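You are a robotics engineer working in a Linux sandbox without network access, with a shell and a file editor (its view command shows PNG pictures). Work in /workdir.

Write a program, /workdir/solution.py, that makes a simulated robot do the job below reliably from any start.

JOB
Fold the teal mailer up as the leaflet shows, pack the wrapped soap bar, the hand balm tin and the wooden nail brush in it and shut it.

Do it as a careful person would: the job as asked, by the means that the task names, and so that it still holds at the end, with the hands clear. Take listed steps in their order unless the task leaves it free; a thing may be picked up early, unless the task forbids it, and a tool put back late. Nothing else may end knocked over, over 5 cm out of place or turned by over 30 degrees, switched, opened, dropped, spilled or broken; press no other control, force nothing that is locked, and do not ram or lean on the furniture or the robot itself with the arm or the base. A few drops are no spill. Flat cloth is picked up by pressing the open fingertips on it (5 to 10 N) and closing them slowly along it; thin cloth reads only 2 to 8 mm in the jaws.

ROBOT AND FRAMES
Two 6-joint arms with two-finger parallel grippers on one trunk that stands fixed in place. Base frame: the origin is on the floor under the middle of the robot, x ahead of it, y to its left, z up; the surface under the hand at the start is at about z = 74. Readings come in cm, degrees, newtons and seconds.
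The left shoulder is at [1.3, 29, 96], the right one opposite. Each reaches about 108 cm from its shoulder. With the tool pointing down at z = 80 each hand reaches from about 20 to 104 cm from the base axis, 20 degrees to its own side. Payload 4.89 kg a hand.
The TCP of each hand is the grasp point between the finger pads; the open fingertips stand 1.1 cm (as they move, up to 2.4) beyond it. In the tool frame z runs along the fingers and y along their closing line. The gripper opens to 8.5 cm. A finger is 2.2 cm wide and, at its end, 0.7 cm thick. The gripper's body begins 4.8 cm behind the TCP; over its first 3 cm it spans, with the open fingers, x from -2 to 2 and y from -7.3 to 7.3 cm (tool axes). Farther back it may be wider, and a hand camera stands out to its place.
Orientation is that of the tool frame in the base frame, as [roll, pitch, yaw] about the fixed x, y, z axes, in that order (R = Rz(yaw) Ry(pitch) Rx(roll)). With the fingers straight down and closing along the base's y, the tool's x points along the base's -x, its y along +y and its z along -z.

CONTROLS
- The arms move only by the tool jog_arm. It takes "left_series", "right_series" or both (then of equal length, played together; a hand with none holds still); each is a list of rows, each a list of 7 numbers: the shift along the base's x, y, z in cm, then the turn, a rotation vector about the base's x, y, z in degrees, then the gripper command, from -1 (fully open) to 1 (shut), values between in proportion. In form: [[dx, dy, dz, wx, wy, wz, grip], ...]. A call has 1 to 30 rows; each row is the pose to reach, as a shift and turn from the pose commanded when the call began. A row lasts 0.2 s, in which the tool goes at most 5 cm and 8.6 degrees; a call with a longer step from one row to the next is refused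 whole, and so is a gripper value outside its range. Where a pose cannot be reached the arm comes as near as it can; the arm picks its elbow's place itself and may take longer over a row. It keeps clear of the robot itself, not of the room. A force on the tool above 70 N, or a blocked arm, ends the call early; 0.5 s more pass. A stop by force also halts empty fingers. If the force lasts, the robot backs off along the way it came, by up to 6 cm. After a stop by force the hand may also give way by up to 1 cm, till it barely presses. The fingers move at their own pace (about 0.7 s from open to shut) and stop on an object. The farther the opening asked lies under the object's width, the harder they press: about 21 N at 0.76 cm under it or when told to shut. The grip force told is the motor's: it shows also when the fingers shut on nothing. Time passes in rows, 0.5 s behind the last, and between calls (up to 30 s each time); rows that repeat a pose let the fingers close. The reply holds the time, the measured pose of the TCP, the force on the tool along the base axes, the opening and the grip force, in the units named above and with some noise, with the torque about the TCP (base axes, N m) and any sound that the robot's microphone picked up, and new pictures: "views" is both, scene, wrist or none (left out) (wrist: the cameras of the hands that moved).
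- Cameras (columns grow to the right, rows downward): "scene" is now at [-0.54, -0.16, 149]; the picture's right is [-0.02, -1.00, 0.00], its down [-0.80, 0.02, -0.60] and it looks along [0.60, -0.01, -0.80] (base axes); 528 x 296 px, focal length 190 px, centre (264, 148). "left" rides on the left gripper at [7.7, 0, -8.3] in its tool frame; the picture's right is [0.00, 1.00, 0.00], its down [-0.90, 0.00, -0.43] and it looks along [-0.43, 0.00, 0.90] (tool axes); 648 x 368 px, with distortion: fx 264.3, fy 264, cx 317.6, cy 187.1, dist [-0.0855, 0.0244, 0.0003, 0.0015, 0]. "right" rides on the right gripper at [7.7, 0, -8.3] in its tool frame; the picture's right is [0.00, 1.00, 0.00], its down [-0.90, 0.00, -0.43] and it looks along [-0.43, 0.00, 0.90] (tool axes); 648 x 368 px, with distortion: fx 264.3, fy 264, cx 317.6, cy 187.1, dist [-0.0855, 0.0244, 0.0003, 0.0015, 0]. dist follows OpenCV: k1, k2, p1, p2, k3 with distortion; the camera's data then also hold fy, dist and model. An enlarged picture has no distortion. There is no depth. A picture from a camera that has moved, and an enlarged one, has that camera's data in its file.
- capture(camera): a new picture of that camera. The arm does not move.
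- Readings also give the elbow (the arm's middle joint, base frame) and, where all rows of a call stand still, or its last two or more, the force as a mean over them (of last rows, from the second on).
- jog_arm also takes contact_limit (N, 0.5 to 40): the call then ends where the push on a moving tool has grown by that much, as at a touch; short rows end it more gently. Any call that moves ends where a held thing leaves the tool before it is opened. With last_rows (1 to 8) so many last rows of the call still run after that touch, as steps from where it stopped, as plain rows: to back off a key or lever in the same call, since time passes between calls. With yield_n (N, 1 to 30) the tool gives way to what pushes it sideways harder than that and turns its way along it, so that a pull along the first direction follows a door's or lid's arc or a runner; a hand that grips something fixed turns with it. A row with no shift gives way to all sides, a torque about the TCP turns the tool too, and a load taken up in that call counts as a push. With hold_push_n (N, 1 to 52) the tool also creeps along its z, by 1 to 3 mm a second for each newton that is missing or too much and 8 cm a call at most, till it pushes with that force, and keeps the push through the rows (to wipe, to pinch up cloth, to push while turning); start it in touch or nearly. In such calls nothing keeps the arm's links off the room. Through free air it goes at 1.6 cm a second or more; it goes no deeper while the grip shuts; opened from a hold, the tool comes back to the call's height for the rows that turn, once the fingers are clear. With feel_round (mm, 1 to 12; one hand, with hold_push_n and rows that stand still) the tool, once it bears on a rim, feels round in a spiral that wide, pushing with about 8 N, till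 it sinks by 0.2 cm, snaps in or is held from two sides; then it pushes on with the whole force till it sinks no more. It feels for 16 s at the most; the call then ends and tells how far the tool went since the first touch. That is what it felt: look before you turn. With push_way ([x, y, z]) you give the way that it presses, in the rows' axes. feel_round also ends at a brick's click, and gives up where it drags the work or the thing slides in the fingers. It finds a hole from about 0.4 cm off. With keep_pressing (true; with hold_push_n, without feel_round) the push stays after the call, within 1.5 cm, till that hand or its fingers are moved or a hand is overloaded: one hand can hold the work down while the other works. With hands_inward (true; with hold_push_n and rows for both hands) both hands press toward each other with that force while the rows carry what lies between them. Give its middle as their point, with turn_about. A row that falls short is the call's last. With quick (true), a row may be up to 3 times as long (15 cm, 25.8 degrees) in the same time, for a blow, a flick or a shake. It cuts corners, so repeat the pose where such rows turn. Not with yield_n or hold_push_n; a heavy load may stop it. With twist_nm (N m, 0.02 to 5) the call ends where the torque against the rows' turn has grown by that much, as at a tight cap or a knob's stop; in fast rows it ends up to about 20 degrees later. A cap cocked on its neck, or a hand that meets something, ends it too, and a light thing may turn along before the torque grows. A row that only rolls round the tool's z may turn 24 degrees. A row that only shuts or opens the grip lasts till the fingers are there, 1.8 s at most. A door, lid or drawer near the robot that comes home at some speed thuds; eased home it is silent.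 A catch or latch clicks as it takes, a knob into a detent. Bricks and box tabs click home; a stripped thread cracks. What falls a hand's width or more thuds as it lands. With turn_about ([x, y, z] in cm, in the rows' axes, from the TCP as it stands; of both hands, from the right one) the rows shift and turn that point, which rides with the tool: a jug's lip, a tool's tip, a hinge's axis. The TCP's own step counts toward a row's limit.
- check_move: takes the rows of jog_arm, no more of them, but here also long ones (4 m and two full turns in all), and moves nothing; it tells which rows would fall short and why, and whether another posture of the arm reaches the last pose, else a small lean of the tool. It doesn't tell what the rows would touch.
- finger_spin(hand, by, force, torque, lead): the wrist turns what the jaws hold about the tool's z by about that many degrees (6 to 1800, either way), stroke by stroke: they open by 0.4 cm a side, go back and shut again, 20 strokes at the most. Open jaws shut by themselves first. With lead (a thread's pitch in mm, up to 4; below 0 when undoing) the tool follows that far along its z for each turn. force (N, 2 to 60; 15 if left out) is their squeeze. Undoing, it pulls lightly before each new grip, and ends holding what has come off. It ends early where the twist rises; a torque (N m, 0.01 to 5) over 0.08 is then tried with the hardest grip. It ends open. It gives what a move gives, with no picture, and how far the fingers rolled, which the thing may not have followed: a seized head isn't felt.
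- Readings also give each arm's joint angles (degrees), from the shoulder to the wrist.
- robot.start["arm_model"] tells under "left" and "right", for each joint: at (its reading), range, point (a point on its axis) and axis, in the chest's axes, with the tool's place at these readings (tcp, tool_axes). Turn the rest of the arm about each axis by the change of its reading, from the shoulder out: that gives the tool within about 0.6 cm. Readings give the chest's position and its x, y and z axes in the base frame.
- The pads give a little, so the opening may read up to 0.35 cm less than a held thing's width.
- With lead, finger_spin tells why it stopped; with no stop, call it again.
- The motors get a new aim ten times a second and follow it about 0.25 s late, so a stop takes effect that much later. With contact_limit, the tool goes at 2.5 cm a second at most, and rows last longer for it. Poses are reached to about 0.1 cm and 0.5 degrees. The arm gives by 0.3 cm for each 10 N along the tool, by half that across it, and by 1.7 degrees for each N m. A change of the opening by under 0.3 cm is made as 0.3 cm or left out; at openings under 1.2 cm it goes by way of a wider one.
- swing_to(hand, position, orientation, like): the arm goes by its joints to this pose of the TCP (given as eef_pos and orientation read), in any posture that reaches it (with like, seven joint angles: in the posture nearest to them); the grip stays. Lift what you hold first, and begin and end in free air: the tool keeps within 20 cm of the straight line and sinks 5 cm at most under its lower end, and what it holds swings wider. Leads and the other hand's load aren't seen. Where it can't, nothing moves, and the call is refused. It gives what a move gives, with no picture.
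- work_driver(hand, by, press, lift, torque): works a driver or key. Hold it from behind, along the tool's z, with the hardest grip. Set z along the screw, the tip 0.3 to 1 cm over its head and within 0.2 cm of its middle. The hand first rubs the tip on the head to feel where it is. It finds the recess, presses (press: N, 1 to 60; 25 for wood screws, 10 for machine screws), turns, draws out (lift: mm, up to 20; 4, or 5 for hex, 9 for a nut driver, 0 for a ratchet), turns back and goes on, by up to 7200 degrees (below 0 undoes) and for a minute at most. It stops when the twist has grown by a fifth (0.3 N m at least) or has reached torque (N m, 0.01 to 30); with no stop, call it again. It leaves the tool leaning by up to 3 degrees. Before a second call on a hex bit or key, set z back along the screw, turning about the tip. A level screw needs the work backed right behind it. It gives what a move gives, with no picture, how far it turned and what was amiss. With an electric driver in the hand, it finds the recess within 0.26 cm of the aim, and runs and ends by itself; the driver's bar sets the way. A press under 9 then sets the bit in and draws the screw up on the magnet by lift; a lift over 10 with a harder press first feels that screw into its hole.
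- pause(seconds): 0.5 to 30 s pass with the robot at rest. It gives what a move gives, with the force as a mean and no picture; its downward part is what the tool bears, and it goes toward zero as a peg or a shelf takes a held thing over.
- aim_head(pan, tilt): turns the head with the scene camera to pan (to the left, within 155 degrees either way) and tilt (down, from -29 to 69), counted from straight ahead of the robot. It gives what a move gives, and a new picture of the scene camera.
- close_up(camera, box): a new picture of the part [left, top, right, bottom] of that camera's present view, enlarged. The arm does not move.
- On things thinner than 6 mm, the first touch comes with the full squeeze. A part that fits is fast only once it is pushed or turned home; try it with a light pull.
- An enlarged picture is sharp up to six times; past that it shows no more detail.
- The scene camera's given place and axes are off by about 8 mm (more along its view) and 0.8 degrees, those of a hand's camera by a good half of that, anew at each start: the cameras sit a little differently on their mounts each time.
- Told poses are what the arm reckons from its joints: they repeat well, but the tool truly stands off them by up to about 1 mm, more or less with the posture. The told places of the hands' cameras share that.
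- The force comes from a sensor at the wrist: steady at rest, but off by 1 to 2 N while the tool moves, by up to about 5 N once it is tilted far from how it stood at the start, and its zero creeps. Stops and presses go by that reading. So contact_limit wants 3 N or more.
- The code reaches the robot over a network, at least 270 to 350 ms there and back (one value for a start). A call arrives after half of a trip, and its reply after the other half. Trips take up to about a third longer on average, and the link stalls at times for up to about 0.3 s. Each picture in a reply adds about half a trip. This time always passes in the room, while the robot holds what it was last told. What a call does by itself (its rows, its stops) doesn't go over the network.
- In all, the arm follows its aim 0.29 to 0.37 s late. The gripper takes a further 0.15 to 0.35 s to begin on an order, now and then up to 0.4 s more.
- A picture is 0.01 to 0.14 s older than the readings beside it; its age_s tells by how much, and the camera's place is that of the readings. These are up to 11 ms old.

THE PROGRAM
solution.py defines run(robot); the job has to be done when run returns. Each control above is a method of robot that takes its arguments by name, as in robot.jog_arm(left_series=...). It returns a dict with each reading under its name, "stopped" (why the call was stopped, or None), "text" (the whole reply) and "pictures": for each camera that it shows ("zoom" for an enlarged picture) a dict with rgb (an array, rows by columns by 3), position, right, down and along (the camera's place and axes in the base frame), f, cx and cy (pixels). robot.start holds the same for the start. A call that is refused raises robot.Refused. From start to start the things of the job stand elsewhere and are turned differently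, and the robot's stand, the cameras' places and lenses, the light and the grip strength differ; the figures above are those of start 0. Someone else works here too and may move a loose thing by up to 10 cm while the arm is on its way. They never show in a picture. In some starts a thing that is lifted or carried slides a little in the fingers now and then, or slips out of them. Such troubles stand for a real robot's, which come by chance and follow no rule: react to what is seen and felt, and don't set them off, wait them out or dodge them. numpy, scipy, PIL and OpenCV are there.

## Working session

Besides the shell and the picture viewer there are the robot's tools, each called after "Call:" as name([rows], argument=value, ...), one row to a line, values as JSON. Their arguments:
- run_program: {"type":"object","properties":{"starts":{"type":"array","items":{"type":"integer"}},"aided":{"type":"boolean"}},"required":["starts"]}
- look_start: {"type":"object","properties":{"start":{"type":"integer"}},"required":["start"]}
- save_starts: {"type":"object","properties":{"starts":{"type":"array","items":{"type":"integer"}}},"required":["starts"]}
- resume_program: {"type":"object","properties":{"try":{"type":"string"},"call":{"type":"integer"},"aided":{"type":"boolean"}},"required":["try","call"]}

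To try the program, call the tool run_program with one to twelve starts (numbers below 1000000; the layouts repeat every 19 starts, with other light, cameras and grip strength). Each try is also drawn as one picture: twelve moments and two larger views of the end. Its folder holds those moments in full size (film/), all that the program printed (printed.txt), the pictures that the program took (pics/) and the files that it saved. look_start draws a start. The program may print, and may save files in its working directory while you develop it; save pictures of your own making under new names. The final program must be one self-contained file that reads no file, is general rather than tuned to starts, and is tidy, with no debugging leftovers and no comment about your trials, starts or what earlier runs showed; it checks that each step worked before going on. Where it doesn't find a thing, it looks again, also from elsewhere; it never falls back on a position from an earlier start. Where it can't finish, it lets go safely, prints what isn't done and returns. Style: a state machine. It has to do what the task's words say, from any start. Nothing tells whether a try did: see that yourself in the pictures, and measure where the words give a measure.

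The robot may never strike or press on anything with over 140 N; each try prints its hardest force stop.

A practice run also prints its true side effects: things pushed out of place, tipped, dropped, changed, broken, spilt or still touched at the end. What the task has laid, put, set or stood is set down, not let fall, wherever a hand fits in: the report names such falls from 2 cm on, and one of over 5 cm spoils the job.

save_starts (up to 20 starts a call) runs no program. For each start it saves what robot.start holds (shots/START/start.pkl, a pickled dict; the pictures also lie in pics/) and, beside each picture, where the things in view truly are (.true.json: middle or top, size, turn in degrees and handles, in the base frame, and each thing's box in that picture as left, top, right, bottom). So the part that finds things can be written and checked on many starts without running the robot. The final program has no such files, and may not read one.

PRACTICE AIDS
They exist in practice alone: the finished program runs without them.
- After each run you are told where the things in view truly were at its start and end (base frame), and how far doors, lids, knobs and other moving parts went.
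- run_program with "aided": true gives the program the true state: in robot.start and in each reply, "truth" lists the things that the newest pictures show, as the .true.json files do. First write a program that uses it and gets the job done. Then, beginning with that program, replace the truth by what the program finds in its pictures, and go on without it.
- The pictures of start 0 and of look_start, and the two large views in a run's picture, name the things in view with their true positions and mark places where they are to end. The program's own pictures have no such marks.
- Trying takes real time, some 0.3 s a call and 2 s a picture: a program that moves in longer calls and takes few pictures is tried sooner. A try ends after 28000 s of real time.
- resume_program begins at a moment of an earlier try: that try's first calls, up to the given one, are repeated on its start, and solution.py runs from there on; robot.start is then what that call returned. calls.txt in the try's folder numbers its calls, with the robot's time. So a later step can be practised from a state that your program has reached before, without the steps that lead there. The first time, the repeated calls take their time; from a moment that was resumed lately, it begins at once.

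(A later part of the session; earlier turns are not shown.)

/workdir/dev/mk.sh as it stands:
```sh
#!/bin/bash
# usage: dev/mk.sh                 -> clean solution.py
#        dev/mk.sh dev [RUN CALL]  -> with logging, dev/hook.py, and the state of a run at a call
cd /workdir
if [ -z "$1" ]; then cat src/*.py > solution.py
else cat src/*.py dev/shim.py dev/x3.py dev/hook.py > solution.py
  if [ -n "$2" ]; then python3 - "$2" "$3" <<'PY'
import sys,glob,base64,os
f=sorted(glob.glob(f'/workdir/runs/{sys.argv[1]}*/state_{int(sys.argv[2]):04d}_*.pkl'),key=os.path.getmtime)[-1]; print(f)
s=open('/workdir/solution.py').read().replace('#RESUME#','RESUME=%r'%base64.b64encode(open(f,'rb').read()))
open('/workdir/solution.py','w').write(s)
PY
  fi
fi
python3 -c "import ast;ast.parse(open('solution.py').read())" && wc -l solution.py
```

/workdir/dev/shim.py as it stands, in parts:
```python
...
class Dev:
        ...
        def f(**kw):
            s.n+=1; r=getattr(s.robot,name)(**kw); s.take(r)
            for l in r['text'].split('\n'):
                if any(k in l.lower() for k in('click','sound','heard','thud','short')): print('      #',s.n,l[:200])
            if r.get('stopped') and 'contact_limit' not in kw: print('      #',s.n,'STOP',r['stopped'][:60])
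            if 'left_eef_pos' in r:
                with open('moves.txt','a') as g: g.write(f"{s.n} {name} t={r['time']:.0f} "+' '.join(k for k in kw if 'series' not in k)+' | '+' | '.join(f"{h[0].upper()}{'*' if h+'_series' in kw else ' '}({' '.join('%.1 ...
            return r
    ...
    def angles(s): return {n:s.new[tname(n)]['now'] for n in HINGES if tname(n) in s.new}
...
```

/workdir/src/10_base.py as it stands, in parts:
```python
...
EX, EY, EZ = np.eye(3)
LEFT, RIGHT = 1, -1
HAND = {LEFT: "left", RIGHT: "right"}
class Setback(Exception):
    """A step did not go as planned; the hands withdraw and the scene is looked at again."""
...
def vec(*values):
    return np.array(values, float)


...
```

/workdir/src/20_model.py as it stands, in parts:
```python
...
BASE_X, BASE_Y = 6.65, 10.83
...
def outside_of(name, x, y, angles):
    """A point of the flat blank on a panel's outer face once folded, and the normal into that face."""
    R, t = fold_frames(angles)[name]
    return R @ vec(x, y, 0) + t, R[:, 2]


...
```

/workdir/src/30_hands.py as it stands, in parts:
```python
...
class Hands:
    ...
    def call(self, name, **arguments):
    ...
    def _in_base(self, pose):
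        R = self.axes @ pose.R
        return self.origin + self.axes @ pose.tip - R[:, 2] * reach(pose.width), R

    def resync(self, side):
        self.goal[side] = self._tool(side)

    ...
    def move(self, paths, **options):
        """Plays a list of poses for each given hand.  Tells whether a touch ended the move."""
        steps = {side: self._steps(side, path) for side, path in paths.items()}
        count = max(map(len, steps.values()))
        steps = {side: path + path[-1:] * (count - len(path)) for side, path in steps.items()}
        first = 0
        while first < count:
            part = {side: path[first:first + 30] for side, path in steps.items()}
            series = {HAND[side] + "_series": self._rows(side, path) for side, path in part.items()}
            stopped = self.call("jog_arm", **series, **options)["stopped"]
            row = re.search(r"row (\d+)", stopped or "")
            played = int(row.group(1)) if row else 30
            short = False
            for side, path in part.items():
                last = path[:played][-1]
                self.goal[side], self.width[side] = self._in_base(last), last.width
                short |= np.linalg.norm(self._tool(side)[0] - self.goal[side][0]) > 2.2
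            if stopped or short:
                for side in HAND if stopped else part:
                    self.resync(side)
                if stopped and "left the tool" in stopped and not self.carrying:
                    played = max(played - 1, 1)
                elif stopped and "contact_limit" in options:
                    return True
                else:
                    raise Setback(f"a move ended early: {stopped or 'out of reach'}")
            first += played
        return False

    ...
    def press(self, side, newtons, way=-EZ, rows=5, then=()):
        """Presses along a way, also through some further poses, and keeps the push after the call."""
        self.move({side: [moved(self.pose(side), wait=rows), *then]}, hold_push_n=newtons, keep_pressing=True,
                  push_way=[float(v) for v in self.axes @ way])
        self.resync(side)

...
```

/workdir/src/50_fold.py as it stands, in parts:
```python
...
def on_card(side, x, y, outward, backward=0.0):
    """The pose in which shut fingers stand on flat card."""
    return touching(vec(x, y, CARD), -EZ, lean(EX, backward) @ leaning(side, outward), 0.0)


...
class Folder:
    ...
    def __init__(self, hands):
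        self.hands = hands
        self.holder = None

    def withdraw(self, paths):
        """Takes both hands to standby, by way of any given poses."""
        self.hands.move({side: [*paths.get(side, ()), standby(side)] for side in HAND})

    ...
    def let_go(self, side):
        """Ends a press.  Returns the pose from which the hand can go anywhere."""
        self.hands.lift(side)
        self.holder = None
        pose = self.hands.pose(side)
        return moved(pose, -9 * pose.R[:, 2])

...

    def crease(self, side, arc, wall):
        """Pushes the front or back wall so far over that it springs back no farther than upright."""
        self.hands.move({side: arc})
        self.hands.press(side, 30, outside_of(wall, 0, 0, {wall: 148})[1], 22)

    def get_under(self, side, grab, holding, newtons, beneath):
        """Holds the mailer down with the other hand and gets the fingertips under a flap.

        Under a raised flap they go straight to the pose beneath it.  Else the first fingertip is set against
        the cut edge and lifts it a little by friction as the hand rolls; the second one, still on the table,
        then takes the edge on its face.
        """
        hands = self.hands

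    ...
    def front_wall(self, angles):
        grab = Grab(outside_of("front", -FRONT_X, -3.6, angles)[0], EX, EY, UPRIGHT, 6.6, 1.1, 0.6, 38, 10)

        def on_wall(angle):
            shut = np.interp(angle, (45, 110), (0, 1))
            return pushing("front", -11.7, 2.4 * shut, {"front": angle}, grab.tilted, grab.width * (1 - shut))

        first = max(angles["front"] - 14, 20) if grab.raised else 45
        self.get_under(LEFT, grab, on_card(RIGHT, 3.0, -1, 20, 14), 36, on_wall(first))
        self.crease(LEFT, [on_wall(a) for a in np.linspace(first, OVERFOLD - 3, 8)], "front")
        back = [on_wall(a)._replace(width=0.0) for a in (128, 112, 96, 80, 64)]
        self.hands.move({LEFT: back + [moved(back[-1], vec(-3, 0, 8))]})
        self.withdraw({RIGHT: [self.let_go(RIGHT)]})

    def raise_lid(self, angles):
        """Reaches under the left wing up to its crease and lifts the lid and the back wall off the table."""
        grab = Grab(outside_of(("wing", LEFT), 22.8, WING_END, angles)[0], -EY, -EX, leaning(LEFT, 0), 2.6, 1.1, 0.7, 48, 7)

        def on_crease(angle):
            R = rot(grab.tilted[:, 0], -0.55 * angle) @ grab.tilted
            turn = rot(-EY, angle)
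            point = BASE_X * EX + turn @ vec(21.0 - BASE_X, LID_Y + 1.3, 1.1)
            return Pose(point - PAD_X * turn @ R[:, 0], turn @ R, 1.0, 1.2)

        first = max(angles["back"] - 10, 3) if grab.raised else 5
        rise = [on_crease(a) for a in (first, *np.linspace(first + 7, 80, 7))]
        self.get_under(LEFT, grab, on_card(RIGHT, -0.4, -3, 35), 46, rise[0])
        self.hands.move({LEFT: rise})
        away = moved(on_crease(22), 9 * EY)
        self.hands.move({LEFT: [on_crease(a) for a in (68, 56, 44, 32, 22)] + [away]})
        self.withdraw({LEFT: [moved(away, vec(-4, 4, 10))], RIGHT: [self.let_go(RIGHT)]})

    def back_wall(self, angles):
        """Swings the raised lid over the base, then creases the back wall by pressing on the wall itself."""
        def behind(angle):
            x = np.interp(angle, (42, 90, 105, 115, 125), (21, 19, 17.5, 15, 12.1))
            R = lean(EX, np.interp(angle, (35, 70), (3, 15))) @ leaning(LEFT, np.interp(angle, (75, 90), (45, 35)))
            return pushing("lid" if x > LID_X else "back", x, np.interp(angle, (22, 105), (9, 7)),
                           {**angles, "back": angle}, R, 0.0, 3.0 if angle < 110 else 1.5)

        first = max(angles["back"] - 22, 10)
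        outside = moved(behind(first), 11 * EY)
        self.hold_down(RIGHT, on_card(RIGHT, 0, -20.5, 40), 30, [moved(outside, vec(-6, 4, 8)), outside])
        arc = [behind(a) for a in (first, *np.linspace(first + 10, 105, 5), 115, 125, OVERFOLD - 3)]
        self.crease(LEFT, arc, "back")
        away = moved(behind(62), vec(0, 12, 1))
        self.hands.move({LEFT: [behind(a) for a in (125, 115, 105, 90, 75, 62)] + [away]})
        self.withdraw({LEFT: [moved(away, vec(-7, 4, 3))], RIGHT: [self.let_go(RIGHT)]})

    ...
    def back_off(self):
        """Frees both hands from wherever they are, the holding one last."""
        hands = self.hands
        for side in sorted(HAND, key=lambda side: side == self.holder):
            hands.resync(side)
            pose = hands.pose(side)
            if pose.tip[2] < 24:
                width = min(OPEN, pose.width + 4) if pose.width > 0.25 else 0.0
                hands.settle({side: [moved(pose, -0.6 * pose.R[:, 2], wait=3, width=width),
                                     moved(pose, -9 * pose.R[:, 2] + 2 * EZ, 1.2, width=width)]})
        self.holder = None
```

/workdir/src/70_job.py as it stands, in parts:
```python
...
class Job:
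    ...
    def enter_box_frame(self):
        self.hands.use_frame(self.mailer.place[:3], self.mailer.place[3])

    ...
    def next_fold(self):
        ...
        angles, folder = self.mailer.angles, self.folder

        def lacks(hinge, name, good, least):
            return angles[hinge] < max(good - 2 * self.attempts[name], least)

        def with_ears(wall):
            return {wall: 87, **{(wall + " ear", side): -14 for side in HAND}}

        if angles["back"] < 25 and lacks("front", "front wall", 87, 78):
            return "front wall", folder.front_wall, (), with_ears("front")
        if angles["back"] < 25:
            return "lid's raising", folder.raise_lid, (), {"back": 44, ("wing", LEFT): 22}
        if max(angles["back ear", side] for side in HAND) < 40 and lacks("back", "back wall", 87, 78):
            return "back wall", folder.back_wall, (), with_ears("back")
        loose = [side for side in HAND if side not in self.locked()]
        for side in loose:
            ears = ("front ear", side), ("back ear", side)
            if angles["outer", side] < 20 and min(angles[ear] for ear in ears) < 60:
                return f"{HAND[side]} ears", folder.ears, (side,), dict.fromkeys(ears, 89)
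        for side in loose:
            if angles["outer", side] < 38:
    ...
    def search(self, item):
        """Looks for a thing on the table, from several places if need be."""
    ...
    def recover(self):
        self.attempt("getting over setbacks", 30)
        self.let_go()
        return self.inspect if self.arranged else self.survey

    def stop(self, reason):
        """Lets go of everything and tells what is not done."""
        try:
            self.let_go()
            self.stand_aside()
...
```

```bash
cd /workdir; cat > dev/lg.sh <<'EOF'
#!/bin/bash
# dev/lg.sh RUN START [from-line]: condensed log
for d in /workdir/runs/$1*_start$2; do echo "== $d"; grep -v "survey$\|arrange$\|calibrate$\|gauge$\|np.float64\|^    item\|held thing left" $d/log.txt | sed 's/ \+/ /g; s/d=\[\(.*\) [-0-9.]* \([-0-9.]*\) *\]/d=[\1 \2]/; s/ see [0-9.]*s//' | awk '{ if ($0 ~ /^\[/) printf "\n%s", $0; else printf " | %s", $0 }' | cut -c1-${W:-260} | tail -n +${3:-1}; echo; done
EOF
chmod +x dev/lg.sh; dev/lg.sh 057 12 2; dev/lg.sh 057 1 2
```

```text
== /workdir/runs/057_start12
[44 t=84] folding: front wall |  [53.59 3.14 73.96 1.93] d=[ 0.09 0.04 -0.07] front=86 fearL=-26 fearR=-26 
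[60 t=130] folding: lid's raising |  # 67 STOP stopped in row 4 (right hand): the force on the tool passed  | setback at 67: a move ended early: stopped in row 4 (right hand): the force on the tool passed its limit at 70 N (the readings are from after the stop
[67 t=154] recover |  # 70 right hand out of reach, approached as far as the arm can: row 10 (row 10: joint 6 at its end (1 is at the shoulder); short by 1.1 cm and 8.0 degrees) | setback at 70: a move ended early: out of reach
[70 t=166] recover |  # 73 right hand out of reach, approached as far as the arm can: row 1 (row 1: joint 6 at its end (1 is at the shoulder); short by 0.1 cm and 3.0 degrees) | setback at 73: a move ended early: out of reach
[73 t=176] recover |  # 74 right hand out of reach, approached as far as the arm can: row 1 (row 1: joint 6 at its end (1 is at the shoulder); short by 0.3 cm and 7.0 degrees) | setback at 74: a move ended early: out of reach
[74 t=177] recover |  # 75 right hand out of reach, approached as far as the arm can: row 1 (row 1: joint 6 at its end (1 is at the shoulder); short by 0.3 cm and 7.0 degrees) | setback at 75: a move ended early: out of reach
[75 t=179] recover |  # 76 right hand out of reach, approached as far as the arm can: row 1 (row 1: joint 6 at its end (1 is at the shoulder); short by 0.3 cm and 7.0 degrees) | setback at 76: a move ended early: out of reach
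[76 t=180] recover |  # 77 right hand out of reach, approached as far as the arm can: row 1 (row 1: joint 6 at its end (1 is at the shoulder); short by 0.3 cm and 7.0 degrees) | setback at 77: a move ended early: out of reach
[77 t=182] recover |  # 78 right hand out of reach, approached as far as the arm can: row 1 (row 1: joint 6 at its end (1 is at the shoulder); short by 0.3 cm and 7.0 degrees) | setback at 78: a move ended early: out of reach
[78 t=183] recover |  # 79 right hand out of reach, approached as far as the arm can: row 1 (row 1: joint 6 at its end (1 is at the shoulder); short by 0.3 cm and 7.0 degrees) | setback at 79: a move ended early: out of reach
[79 t=185] recover |  # 80 right hand out of reach, approached as far as the arm can: row 1 (row 1: joint 6 at its end (1 is at the shoulder); short by 0.3 cm and 7.0 degrees) | setback at 80: a move ended early: out of reach
[80 t=186] recover |  # 81 right hand out of reach, approached as far as the arm can: row 1 (row 1: joint 6 at its end (1 is at the shoulder); short by 0.3 cm and 8.0 degrees) | setback at 81: a move ended early: out of reach
[81 t=188] recover |  # 82 right hand out of reach, approached as far as the arm can: row 1 (row 1: joint 6 at its end (1 is at the shoulder); short by 0.3 cm and 8.0 degrees) | setback at 82: a move ended early: out of reach
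[82 t=189] recover |  # 83 right hand out of reach, approached as far as the arm can: row 1 (row 1: joint 6 at its end (1 is at the shoulder); short by 0.3 cm and 8.0 degrees) | setback at 83: a move ended early: out of reach
[83 t=191] recover |  # 84 right hand out of reach, approached as far as the arm can: row 1 (row 1: joint 6 at its end (1 is at the shoulder); short by 0.3 cm and 8.0 degrees) | setback at 84: a move ended early: out of reach
[84 t=192] recover |  # 85 right hand out of reach, approached as far as the arm can: row 1 (row 1: joint 6 at its end (1 is at the shoulder); short by 0.3 cm and 8.0 degrees) | setback at 85: a move ended early: out of reach
[85 t=194] recover |  # 86 right hand out of reach, approached as far as the arm can: row 1 (row 1: joint 6 at its end (1 is at the shoulder); short by 0.3 cm and 8.0 degrees) | setback at 86: a move ended early: out of reach
[86 t=195] recover |  # 87 right hand out of reach, approached as far as the arm can: row 1 (row 1: joint 6 at its end (1 is at the shoulder); short by 0.3 cm and 8.0 degrees) | setback at 87: a move ended early: out of reach
[87 t=197] recover |  # 88 right hand out of reach, approached as far as the arm can: row 1 (row 1: joint 6 at its end (1 is at the shoulder); short by 0.3 cm and 8.0 degrees) | setback at 88: a move ended early: out of reach
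[88 t=198] recover |  # 89 right hand out of reach, approached as far as the arm can: row 1 (row 1: joint 6 at its end (1 is at the shoulder); short by 0.3 cm and 8.0 degrees) | setback at 89: a move ended early: out of reach
[89 t=200] recover |  # 90 right hand out of reach, approached as far as the arm can: row 1 (row 1: joint 6 at its end (1 is at the shoulder); short by 0.3 cm and 8.0 degrees) | setback at 90: a move ended early: out of reach
[90 t=201] recover |  # 91 right hand out of reach, approached as far as the arm can: row 1 (row 1: joint 6 at its end (1 is at the shoulder); short by 0.3 cm and 8.0 degrees) | setback at 91: a move ended early: out of reach
[91 t=203] recover |  # 92 right hand out of reach, approached as far as the arm can: row 1 (row 1: joint 6 at its end (1 is at the shoulder); short by 0.3 cm and 8.0 degrees) | setback at 92: a move ended early: out of reach
[92 t=204] recover |  # 93 right hand out of reach, approached as far as the arm can: row 1 (row 1: joint 6 at its end (1 is at the shoulder); short by 0.3 cm and 8.0 degrees) | setback at 93: a move ended early: out of reach
[93 t=206] recover |  # 94 right hand out of reach, approached as far as the arm can: row 1 (row 1: joint 6 at its end (1 is at the shoulder); short by 0.3 cm and 8.0 degrees) | setback at 94: a move ended early: out of reach
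[94 t=207] recover |  # 95 right hand out of reach, approached as far as the arm can: row 1 (row 1: joint 6 at its end (1 is at the shoulder); short by 0.3 cm and 8.0 degrees) | setback at 95: a move ended early: out of reach
[95 t=209] recover |  # 96 right hand out of reach, approached as far as the arm can: row 1 (row 1: joint 6 at its end (1 is at the shoulder); short by 0.3 cm and 8.0 degrees) | setback at 96: a move ended early: out of reach
[96 t=210] recover |  # 97 right hand out of reach, approached as far as the arm can: row 1 (row 1: joint 6 at its end (1 is at the shoulder); short by 0.3 cm and 8.0 degrees) | setback at 97: a move ended early: out of reach
[97 t=212] recover |  # 98 right hand out of reach, approached as far as the arm can: row 1 (row 1: joint 6 at its end (1 is at the shoulder); short by 0.3 cm and 8.0 degrees) | setback at 98: a move ended early: out of reach
[98 t=213] recover |  # 99 right hand out of reach, approached as far as the arm can: row 1 (row 1: joint 6 at its end (1 is at the shoulder); short by 0.3 cm and 8.0 degrees) | setback at 99: a move ended early: out of reach
[99 t=215] recover |  # 100 right hand out of reach, approached as far as the arm can: row 1 (row 1: joint 6 at its end (1 is at the shoulder); short by 0.4 cm and 8.0 degrees) | setback at 100: a move ended early: out of reach
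[100 t=216] recover |  # 101 right hand out of reach, approached as far as the arm can: row 1 (row 1: joint 6 at its end (1 is at the shoulder); short by 0.4 cm and 8.0 degrees) | setback at 101: a move ended early: out of reach
[101 t=218] recover | stopped, as getting over setbacks failed 30 times: the mailer is not folded; the nail brush is not packed; the balm tin is not packed; the soap bar is not packed; the lid is not shut

== /workdir/runs/057_start1
[45 t=82] folding: front wall |  [63.74 5.71 74. -3.09] d=[-0.06 -0.09 -0.09] front=89 fearL=-36 fearR=-37 
[62 t=127] folding: lid's raising |  [63.97 5.56 74. -4.68] d=[-0.03 -0.04 -0.68] front=89 back=31 lid=-0(7!) fearL=-37 wingL=22 fearR=-37 
[77 t=171] folding: back wall |  [63.12 5.56 74. -2.26] d=[-0.08 -0.04 -0.26] front=89 back=82(150!) tuck=4(0) fearL=-37 bearL=-15 wingL=24(22) fearR=-37 bearR=-15 
[89 t=208] folding: back wall | setback at 94: a move ended early: out of reach
[94 t=231] recover |  # 97 left hand out of reach, approached as far as the arm can: row 11 (row 11: joint 6 at its end (1 is at the shoulder); short by 0.5 cm and 4.0 degrees) | setback at 97: a move ended early: out of reach
[97 t=242] recover |  # 100 left hand out of reach, approached as far as the arm can: row 1 (row 1: joint 6 at its end (1 is at the shoulder); short by 0.1 cm and 3.0 degrees) | setback at 100: a move ended early: out of reach
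[100 t=251] recover |  # 101 left hand out of reach, approached as far as the arm can: row 1 (row 1: joint 6 at its end (1 is at the shoulder); short by 0.3 cm and 8.0 degrees) | setback at 101: a move ended early: out of reach
[101 t=252] recover |  # 102 left hand out of reach, approached as far as the arm can: row 1 (row 1: joint 6 at its end (1 is at the shoulder); short by 0.3 cm and 8.0 degrees) | setback at 102: a move ended early: out of reach
[102 t=253] recover |  # 103 left hand out of reach, approached as far as the arm can: row 1 (row 1: joint 6 at its end (1 is at the shoulder); short by 0.3 cm and 8.0 degrees) | setback at 103: a move ended early: out of reach
[103 t=255] recover |  # 104 left hand out of reach, approached as far as the arm can: row 1 (row 1: joint 6 at its end (1 is at the shoulder); short by 0.3 cm and 8.0 degrees) | setback at 104: a move ended early: out of reach
[104 t=256] recover |  # 105 left hand out of reach, approached as far as the arm can: row 1 (row 1: joint 6 at its end (1 is at the shoulder); short by 0.3 cm and 8.0 degrees) | setback at 105: a move ended early: out of reach
[105 t=257] recover |  # 106 left hand out of reach, approached as far as the arm can: row 1 (row 1: joint 6 at its end (1 is at the shoulder); short by 0.3 cm and 8.0 degrees) | setback at 106: a move ended early: out of reach
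[106 t=259] recover |  # 107 left hand out of reach, approached as far as the arm can: row 1 (row 1: joint 6 at its end (1 is at the shoulder); short by 0.3 cm and 8.0 degrees) | setback at 107: a move ended early: out of reach
[107 t=260] recover |  # 108 left hand out of reach, approached as far as the arm can: row 1 (row 1: joint 6 at its end (1 is at the shoulder); short by 0.3 cm and 8.0 degrees) | setback at 108: a move ended early: out of reach
[108 t=262] recover |  # 109 left hand out of reach, approached as far as the arm can: row 1 (row 1: joint 6 at its end (1 is at the shoulder); short by 0.3 cm and 8.0 degrees) | setback at 109: a move ended early: out of reach
[109 t=263] recover |  # 110 left hand out of reach, approached as far as the arm can: row 1 (row 1: joint 6 at its end (1 is at the shoulder); short by 0.3 cm and 8.0 degrees) | setback at 110: a move ended early: out of reach
[110 t=264] recover |  # 111 left hand out of reach, approached as far as the arm can: row 1 (row 1: joint 6 at its end (1 is at the shoulder); short by 0.3 cm and 8.0 degrees) | setback at 111: a move ended early: out of reach
[111 t=266] recover |  # 112 left hand out of reach, approached as far as the arm can: row 1 (row 1: joint 6 at its end (1 is at the shoulder); short by 0.3 cm and 8.0 degrees) | setback at 112: a move ended early: out of reach
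[112 t=267] recover |  # 113 left hand out of reach, approached as far as the arm can: row 1 (row 1: joint 6 at its end (1 is at the shoulder); short by 0.3 cm and 8.0 degrees) | setback at 113: a move ended early: out of reach
[113 t=269] recover |  # 114 left hand out of reach, approached as far as the arm can: row 1 (row 1: joint 6 at its end (1 is at the shoulder); short by 0.3 cm and 8.0 degrees) | setback at 114: a move ended early: out of reach
[114 t=270] recover |  # 115 left hand out of reach, approached as far as the arm can: row 1 (row 1: joint 6 at its end (1 is at the shoulder); short by 0.3 cm and 8.0 degrees) | setback at 115: a move ended early: out of reach
[115 t=271] recover |  # 116 left hand out of reach, approached as far as the arm can: row 1 (row 1: joint 6 at its end (1 is at the shoulder); short by 0.4 cm and 8.0 degrees) | setback at 116: a move ended early: out of reach
[116 t=273] recover |  # 117 left hand out of reach, approached as far as the arm can: row 1 (row 1: joint 6 at its end (1 is at the shoulder); short by 0.4 cm and 8.0 degrees) | setback at 117: a move ended early: out of reach
[117 t=274] recover |  # 118 left hand out of reach, approached as far as the arm can: row 1 (row 1: joint 6 at its end (1 is at the shoulder); short by 0.4 cm and 8.0 degrees) | setback at 118: a move ended early: out of reach
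[118 t=275] recover |  # 119 left hand out of reach, approached as far as the arm can: row 1 (row 1: joint 6 at its end (1 is at the shoulder); short by 0.4 cm and 8.0 degrees) | setback at 119: a move ended early: out of reach
[119 t=277] recover |  # 120 left hand out of reach, approached as far as the arm can: row 1 (row 1: joint 6 at its end (1 is at the shoulder); short by 0.4 cm and 8.0 degrees) | setback at 120: a move ended early: out of reach
[120 t=278] recover |  # 121 left hand out of reach, approached as far as the arm can: row 1 (row 1: joint 6 at its end (1 is at the shoulder); short by 0.4 cm and 8.0 degrees) | setback at 121: a move ended early: out of reach
[121 t=280] recover |  # 122 left hand out of reach, approached as far as the arm can: row 1 (row 1: joint 6 at its end (1 is at the shoulder); short by 0.4 cm and 8.0 degrees) | setback at 122: a move ended early: out of reach
[122 t=281] recover |  # 123 left hand out of reach, approached as far as the arm can: row 1 (row 1: joint 6 at its end (1 is at the shoulder); short by 0.4 cm and 8.0 degrees) | setback at 123: a move ended early: out of reach
[123 t=282] recover |  # 124 left hand out of reach, approached as far as the arm can: row 1 (row 1: joint 6 at its end (1 is at the shoulder); short by 0.4 cm and 8.0 degrees) | setback at 124: a move ended early: out of reach
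[124 t=284] recover |  # 125 left hand out of reach, approached as far as the arm can: row 1 (row 1: joint 6 at its end (1 is at the shoulder); short by 0.4 cm and 7.0 degrees) | setback at 125: a move ended early: out of reach
[125 t=285] recover |  # 126 left hand out of reach, approached as far as the arm can: row 1 (row 1: joint 6 at its end (1 is at the shoulder); short by 0.4 cm and 7.0 degrees) | setback at 126: a move ended early: out of reach
[126 t=287] recover |  # 127 left hand out of reach, approached as far as the arm can: row 1 (row 1: joint 6 at its end (1 is at the shoulder); short by 0.4 cm and 7.0 degrees) | setback at 127: a move ended early: out of reach
[127 t=288] recover |  # 128 left hand out of reach, approached as far as the arm can: row 1 (row 1: joint 6 at its end (1 is at the shoulder); short by 0.4 cm and 7.0 degrees) | setback at 128: a move ended early: out of reach
[128 t=289] recover |  # 129 left hand out of reach, approached as far as the arm can: row 1 (row 1: joint 6 at its end (1 is at the shoulder); short by 1.0 cm and 8.0 degrees) | the hands could not be taken away: a move ended early: out of reach | stopped, as
```

```bash
cd /workdir && sed -i 's/| cut -c1-${W:-260} | tail -n +${3:-1}/| cut -c1-${W:-230} | tail -n +${3:-1} | awk '"'"'{ if ($3=="recover" \&\& ++k>3) next; if ($3!="recover") k=0; print }'"'"' | head -${N:-40}/' dev/lg.sh; sed -n '50,55p;61,71p' runs/057_start12/moves.txt | cut -c1-150; echo; grep -E "^(5[0-7]|9[0-7]|8[0-4]) " runs/057_start1/moves.txt | cut -c1-150; N=9 dev/lg.sh 057 5 2 | tail -6;  N=9 dev/lg.sh 057 7 2 | tail -6
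```

```text
67 jog_arm t=154  | L*(74.4 20.4 76.6) F(-1 0 1) w2.64 | R (53.4 -0.5 76.8) F(0 -2 2) w0.00 stopped in row 4 (right hand): the force on the to
68 jog_arm t=159  | L*(73.5 20.3 86.8) F(0 0 0) w6.64 | R (53.4 -0.5 76.8) F(0 -2 2) w0.00 
69 jog_arm t=163  | L (73.5 20.2 86.9) F(0 -0 0) w6.64 | R*(53.5 -5.8 85.9) F(0 -0 -2) w0.00 
70 jog_arm t=166  | L*(63.9 21.4 97.4) F(-0 -0 0) w3.57 | R*(53.2 -10.0 95.1) F(1 1 0) w0.00 
71 jog_arm t=170  | L*(62.9 22.1 108.3) F(-0 -1 -0) w0.00 | R (53.2 -10.0 95.1) F(1 1 0) w0.00 
72 jog_arm t=174  | L (62.9 22.1 108.3) F(-0 -1 -0) w0.00 | R*(51.1 -14.0 105.0) F(1 1 0) w0.00 
78 jog_arm t=183  | L*(57.9 22.3 108.8) F(0 -1 0) w0.00 | R*(51.3 -14.7 105.2) F(0 1 -0) w0.00 
79 jog_arm t=185  | L*(57.1 22.3 108.9) F(0 -0 0) w0.00 | R*(51.4 -14.8 105.2) F(1 2 -0) w0.00 
80 jog_arm t=186  | L*(56.3 22.4 109.0) F(0 -0 1) w0.00 | R*(51.3 -14.9 105.2) F(0 0 -0) w0.00 
81 jog_arm t=188  | L*(55.4 22.4 109.1) F(0 -0 0) w0.00 | R*(51.4 -14.9 105.3) F(0 1 -0) w0.00 
82 jog_arm t=189  | L*(54.6 22.3 109.2) F(0 0 0) w0.00 | R*(51.4 -15.1 105.3) F(1 1 0) w0.00 
83 jog_arm t=191  | L*(53.8 22.3 109.3) F(0 0 0) w0.00 | R*(51.4 -15.2 105.3) F(0 1 -0) w0.00 
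84 jog_arm t=192  | L*(53.4 22.4 109.3) F(0 -1 -0) w0.00 | R*(51.4 -15.2 105.3) F(0 1 0) w0.00 
85 jog_arm t=194  | L*(53.0 22.4 109.4) F(1 -0 0) w0.00 | R*(51.5 -15.4 105.4) F(1 1 -0) w0.00 
86 jog_arm t=195  | L*(53.0 22.4 109.4) F(1 -0 -0) w0.00 | R*(51.5 -15.5 105.4) F(1 0 -1) w0.00 
87 jog_arm t=197  | L*(53.0 22.4 109.4) F(1 -0 0) w0.00 | R*(51.5 -15.6 105.4) F(0 1 -0) w0.00 
88 jog_arm t=198  | L*(52.9 22.4 109.4) F(1 -0 0) w0.00 | R*(51.5 -15.7 105.4) F(0 1 0) w0.00 

50 jog_arm t=99  | L*(48.6 6.2 75.8) F(-0 0 -0) w6.60 | R (66.6 4.7 76.7) F(-10 -2 37) w0.00 
51 jog_arm t=102 hold_push_n keep_pressing push_way | L*(49.3 6.1 75.8) F(-6 1 2) w6.60 | R (66.8 4.7 76.7) F(-6 -3 35) w0.00 
52 jog_arm t=105  | L*(51.1 6.2 76.9) F(-8 3 -3) w6.60 | R (67.0 4.7 76.7) F(3 -4 34) w0.00 
53 jog_arm t=108  | L*(58.2 8.3 79.2) F(-5 1 0) w0.00 | R (67.0 4.7 76.7) F(3 -2 35) w0.00 
54 jog_arm t=114 hold_push_n keep_pressing push_way | L*(59.5 8.2 77.7) F(-12 3 19) w0.00 | R (67.0 4.7 76.7) F(4 -1 35) w0.00 
55 jog_arm t=115  | L*(56.2 8.3 79.0) F(-2 3 -1) w0.00 | R (67.0 4.7 76.7) F(2 -1 37) w0.00 stopped in row 4 (left hand): the held thing left 
56 jog_arm t=117  | L*(49.0 7.0 87.8) F(-1 2 -2) w0.00 | R (67.0 4.7 76.7) F(2 -1 36) w0.00 
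57 jog_arm t=119  | L (49.1 6.9 87.8) F(-1 2 -2) w0.00 | R*(66.5 4.7 77.4) F(0 1 1) w0.00 
80 jog_arm t=184 hold_push_n keep_pressing push_way | L (87.0 26.2 77.5) F(1 -2 -0) w0.00 | R*(62.2 -15.6 76.7) F(-6 -1 24) w0.00 
81 jog_arm t=189  | L*(68.5 12.7 80.7) F(3 -1 4) w0.00 | R (62.2 -15.7 76.7) F(-6 -2 29) w0.00 
82 jog_arm t=194 hold_push_n keep_pressing push_way | L*(67.2 12.8 78.9) F(8 -6 22) w0.00 | R (62.2 -15.7 76.7) F(-5 -2 29) w0.00 
83 jog_arm t=199  | L*(78.9 27.0 86.7) F(0 -2 0) w0.00 | R (62.3 -15.7 76.7) F(-7 -3 30) w0.00 
84 jog_arm t=200  | L (79.0 26.9 86.6) F(0 -2 0) w0.00 | R*(62.2 -15.6 78.2) F(-1 -1 2) w0.00 
90 jog_arm t=214  | L*(58.2 32.8 96.4) F(1 1 0) w0.00 | R*(56.1 -21.1 96.4) F(1 -0 1) w0.00 
91 jog_arm t=219  | L*(78.0 26.6 86.8) F(0 -2 -0) w0.00 | R*(62.3 -15.6 77.2) F(-1 -1 2) w0.00 
92 jog_arm t=221 hold_push_n keep_pressing push_way | L (77.9 26.6 86.8) F(0 -2 -0) w0.00 | R*(62.3 -15.6 76.7) F(-6 -0 23) w0.00 
93 jog_arm t=225  | L*(67.4 13.0 80.6) F(2 -2 1) w0.00 | R (62.3 -15.6 76.7) F(-8 0 30) w0.00 
94 jog_arm t=231 hold_push_n keep_pressing push_way | L*(66.0 13.0 78.7) F(10 -4 22) w0.00 | R (62.3 -15.6 76.7) F(-7 1 29) w0.00 
95 jog_arm t=235  | L*(67.3 18.2 86.5) F(1 -2 1) w0.00 | R (62.3 -15.6 76.7) F(-7 1 29) w0.00 
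96 jog_arm t=238  | L (67.4 18.2 86.4) F(1 -2 0) w0.00 | R*(62.1 -21.4 84.6) F(-0 -1 2) w0.00 
97 jog_arm t=242  | L*(65.2 21.8 97.3) F(0 -1 -1) w0.00 | R*(62.9 -17.8 96.4) F(0 1 1) w0.00 
[102 t=253] folding: back wall |  [53.28 2.94 73.99 -5.19] d=[-0.02 0.04 -0.19] front=89 back=85(152!) tuck=5(0) fearL=-38 bearL=-21(-19) wingL=22(21) innerL=-4(0) fearR=-38 bearR=-19 
[114 t=293] folding: back wall | setback at 119: a move ended early: out of reach
[119 t=316] recover |  # 122 left hand out of reach, approached as far as the arm can: row 11 (row 11: joint 6 at its end (1 is at the shoulder); short by 0.5 cm and 4.0 degrees) | setback at 122: a move ended early: out of reach
[122 t=328] recover |  # 125 left hand out of reach, approached as far as the arm can: row 2 (row 2: joint 6 at its end (1 is at the shoulder); short by 0.4 cm and 10.0 degrees) | setback at 125: a move ended early: out of reach
[125 t=338] recover |  # 126 left hand out of reach, approached as far as the arm can: row 1 (row 1: joint 6 at its end (1 is at the shoulder); short by 0.3 cm and 8.0 degrees) | setback at 126: a move ended early: out of reach

[108 t=273] folding: back wall |  [62.59 13.06 73.99 0.54] d=[-0.21 0.16 0.54] front=87 back=85(153!) tuck=3(0) fearL=-37(-35) bearL=-21 wingL=22(20) fearR=-36 bearR=-20 
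[120 t=312] folding: back wall | setback at 125: a move ended early: out of reach
[125 t=336] recover |  # 128 left hand out of reach, approached as far as the arm can: row 12 (row 12: joint 6 at its end (1 is at the shoulder); short by 0.9 cm and 7.0 degrees) | setback at 128: a move ended early: out of reach
[128 t=347] recover |  # 131 left hand out of reach, approached as far as the arm can: row 1 (row 1: joint 6 at its end (1 is at the shoulder); short by 0.1 cm and 3.0 degrees) | setback at 131: a move ended early: out of reach
[131 t=356] recover |  # 132 left hand out of reach, approached as far as the arm can: row 1 (row 1: joint 6 at its end (1 is at the shoulder); short by 0.2 cm and 7.0 degrees) | setback at 132: a move ended early: out of reach
```

```bash
cd /workdir && grep -E "^6[1-7] " runs/057_start12/moves.txt | cut -c1-150; echo; grep -E "^(6[4-9]|7[0-3]) " runs/057_start1/moves.txt | cut -c1-150; grep -n "^67 \|^66 " runs/057_start12/calls.txt
```

```text
61 jog_arm t=137  | L*(46.6 30.0 96.4) F(0 -0 -0) w0.00 | R*(48.5 -24.1 96.3) F(-0 0 -0) w0.00 
62 jog_arm t=142  | L*(74.2 21.5 77.2) F(0 -0 0) w2.64 | R*(53.2 -0.4 77.2) F(1 -1 -2) w0.00 
63 jog_arm t=145 hold_push_n keep_pressing push_way | L (74.2 21.5 77.2) F(-0 -0 1) w2.64 | R*(53.3 -0.4 76.8) F(-7 -2 33) w0.00 
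64 jog_arm t=147 contact_limit | L*(74.2 21.5 76.4) F(-1 -0 1) w2.61 | R (53.3 -0.4 76.8) F(-10 -2 48) w0.00 stopped in row 6 (left hand): the force o
65 jog_arm t=149  | L*(74.4 20.6 76.4) F(-0 -0 1) w2.64 | R (53.3 -0.4 76.8) F(-10 -2 48) w0.00 
66 jog_arm t=152 hold_push_n keep_pressing push_way | L*(74.5 20.5 76.4) F(1 6 2) w2.64 | R (53.3 -0.4 76.8) F(-10 -2 48) w0.00 
67 jog_arm t=154  | L*(74.4 20.4 76.6) F(-1 0 1) w2.64 | R (53.4 -0.5 76.8) F(0 -2 2) w0.00 stopped in row 4 (right hand): the force on the to

64 jog_arm t=137  | L*(86.0 22.1 77.1) F(0 0 0) w2.68 | R*(63.1 2.2 77.1) F(-0 -1 2) w0.00 
65 jog_arm t=140 hold_push_n keep_pressing push_way | L (85.9 22.1 77.2) F(0 0 0) w2.68 | R*(63.1 2.2 76.7) F(-8 -3 34) w0.00 
66 jog_arm t=142 contact_limit | L*(86.0 22.1 76.4) F(0 0 1) w2.68 | R (63.1 2.2 76.7) F(-10 -3 46) w0.00 stopped in row 6 (left hand): the force on t
67 jog_arm t=144  | L*(86.0 21.4 76.4) F(-1 1 2) w2.72 | R (63.1 2.2 76.7) F(-10 -3 45) w0.00 
68 jog_arm t=147 hold_push_n keep_pressing push_way | L*(86.0 21.2 76.4) F(1 5 3) w2.72 | R (63.1 2.2 76.7) F(-10 -3 45) w0.00 
69 jog_arm t=151  | L*(85.6 19.8 77.0) F(1 1 -2) w2.68 | R (63.2 2.0 76.7) F(-8 -7 47) w0.00 
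70 jog_arm t=156  | L*(72.4 18.1 90.0) F(2 2 -3) w1.00 | R (63.2 2.0 76.7) F(-7 -8 47) w0.00 
71 jog_arm t=161  | L*(84.6 26.9 81.2) F(1 -2 -1) w0.96 | R (63.3 2.0 76.7) F(-8 -9 47) w0.00 
72 jog_arm t=162  | L (84.7 26.9 81.1) F(1 -2 -1) w0.96 | R*(63.1 2.3 77.3) F(-1 -1 2) w0.00 
73 jog_arm t=167  | L*(59.2 32.7 96.3) F(0 0 -0) w0.00 | R*(56.4 -20.9 96.4) F(0 -0 0) w0.00 
66:66 152.2 s jog_arm
67:67 153.9 s jog_arm
```

```bash
cd /workdir && cat > dev/ed.py <<'EOF'
def sub(p,a,b):
    p='/workdir/src/'+[f for f in __import__('os').listdir('/workdir/src') if f.startswith(p)][0]; s=open(p).read(); assert s.count(a)==1,(p,a,s.count(a)); open(p,'w').write(s.replace(a,b))
def between(p,a,b,new):
    p='/workdir/src/'+[f for f in __import__('os').listdir('/workdir/src') if f.startswith(p)][0]; s=open(p).read(); assert s.count(a)==1,(p,a,s.count(a)); i=s.index(a); j=s.index(b,i+1) if b else len(s); open(p,'w').write(s[:i]+new+s[j:])
EOF
cd dev && python3 - <<'EOF'
from ed import *
between('30','            stopped = self.call("jog_arm"','            first += played','''            reply = self.call("jog_arm", **series, **options)
            stopped = reply["stopped"]
            row = re.search(r"row (\\d+)", stopped or "")
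            played = int(row.group(1)) if row else 30
            for side, path in part.items():
                last = path[:played][-1]
                self.goal[side], self.width[side] = self._in_base(last), last.width
            if stopped or "out of reach" in reply["text"]:
                for side in HAND:
                    self.resync(side)
                if stopped and "left the tool" in stopped and not self.carrying:
                    played = max(played - 1, 1)
                elif stopped and "contact_limit" in options:
                    return True
                else:
                    raise Setback(f"a move ended early: {stopped or 'out of reach'}")
''')
between('50','    def crease(self','    def get_under','''    def crease(self, side, arc, wall, angles):
        """Pushes the front or back wall so far over that it springs back no farther than upright.

        The first time, its ears bear on the side flaps and have to be bent back as well.
        """
        self.hands.move({side: arc})
        self.hands.press(side, 28 if angles[wall + " ear", side] > -5 else 21, outside_of(wall, 0, 0, {wall: 148})[1], 18)
        self.hands.call("pause", seconds=4.0)

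''')
sub('50','''OVERFOLD - 3, 8)], "front")''','''OVERFOLD - 3, 8)], "front", angles)''')
sub('50','self.crease(LEFT, arc, "back")','self.crease(LEFT, arc, "back", angles)')
sub('50','on_card(RIGHT, -0.4, -3, 35), 46,','on_card(RIGHT, -0.4, -3, 35), 42,')
sub('70','lacks("front", "front wall", 87, 78)','lacks("front", "front wall", 86, 78)')
sub('70','lacks("back", "back wall", 87, 78)','lacks("back", "back wall", 86, 78)')
sub('50','''        self.holder = None
''' if False else '''-9 * pose.R[:, 2] + 2 * EZ, 1.2, width=width)]})
        self.holder = None
''','''-9 * pose.R[:, 2] + 2 * EZ, 1.2, width=width)]})
        self.holder = None

    def regroup(self):
        """Takes freed hands to standby, round the lid if they are behind it."""
        poses = {side: self.hands.pose(side) for side in HAND}
        self.withdraw({side: [pose._replace(tip=vec(pose.tip[0], side * 27, pose.tip[2] + 3))]
                       for side, pose in poses.items() if pose.tip[0] > BASE_X})
''')
sub('70','''        self.let_go()
        return self.inspect if self.arranged else self.survey
''','''        self.let_go()
        if not self.arranged:
            return self.survey
        self.enter_box_frame()
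        self.folder.regroup()
        return self.inspect
''')
EOF
cd ..; dev/mk.sh dev
```

```text
1758 solution.py
```

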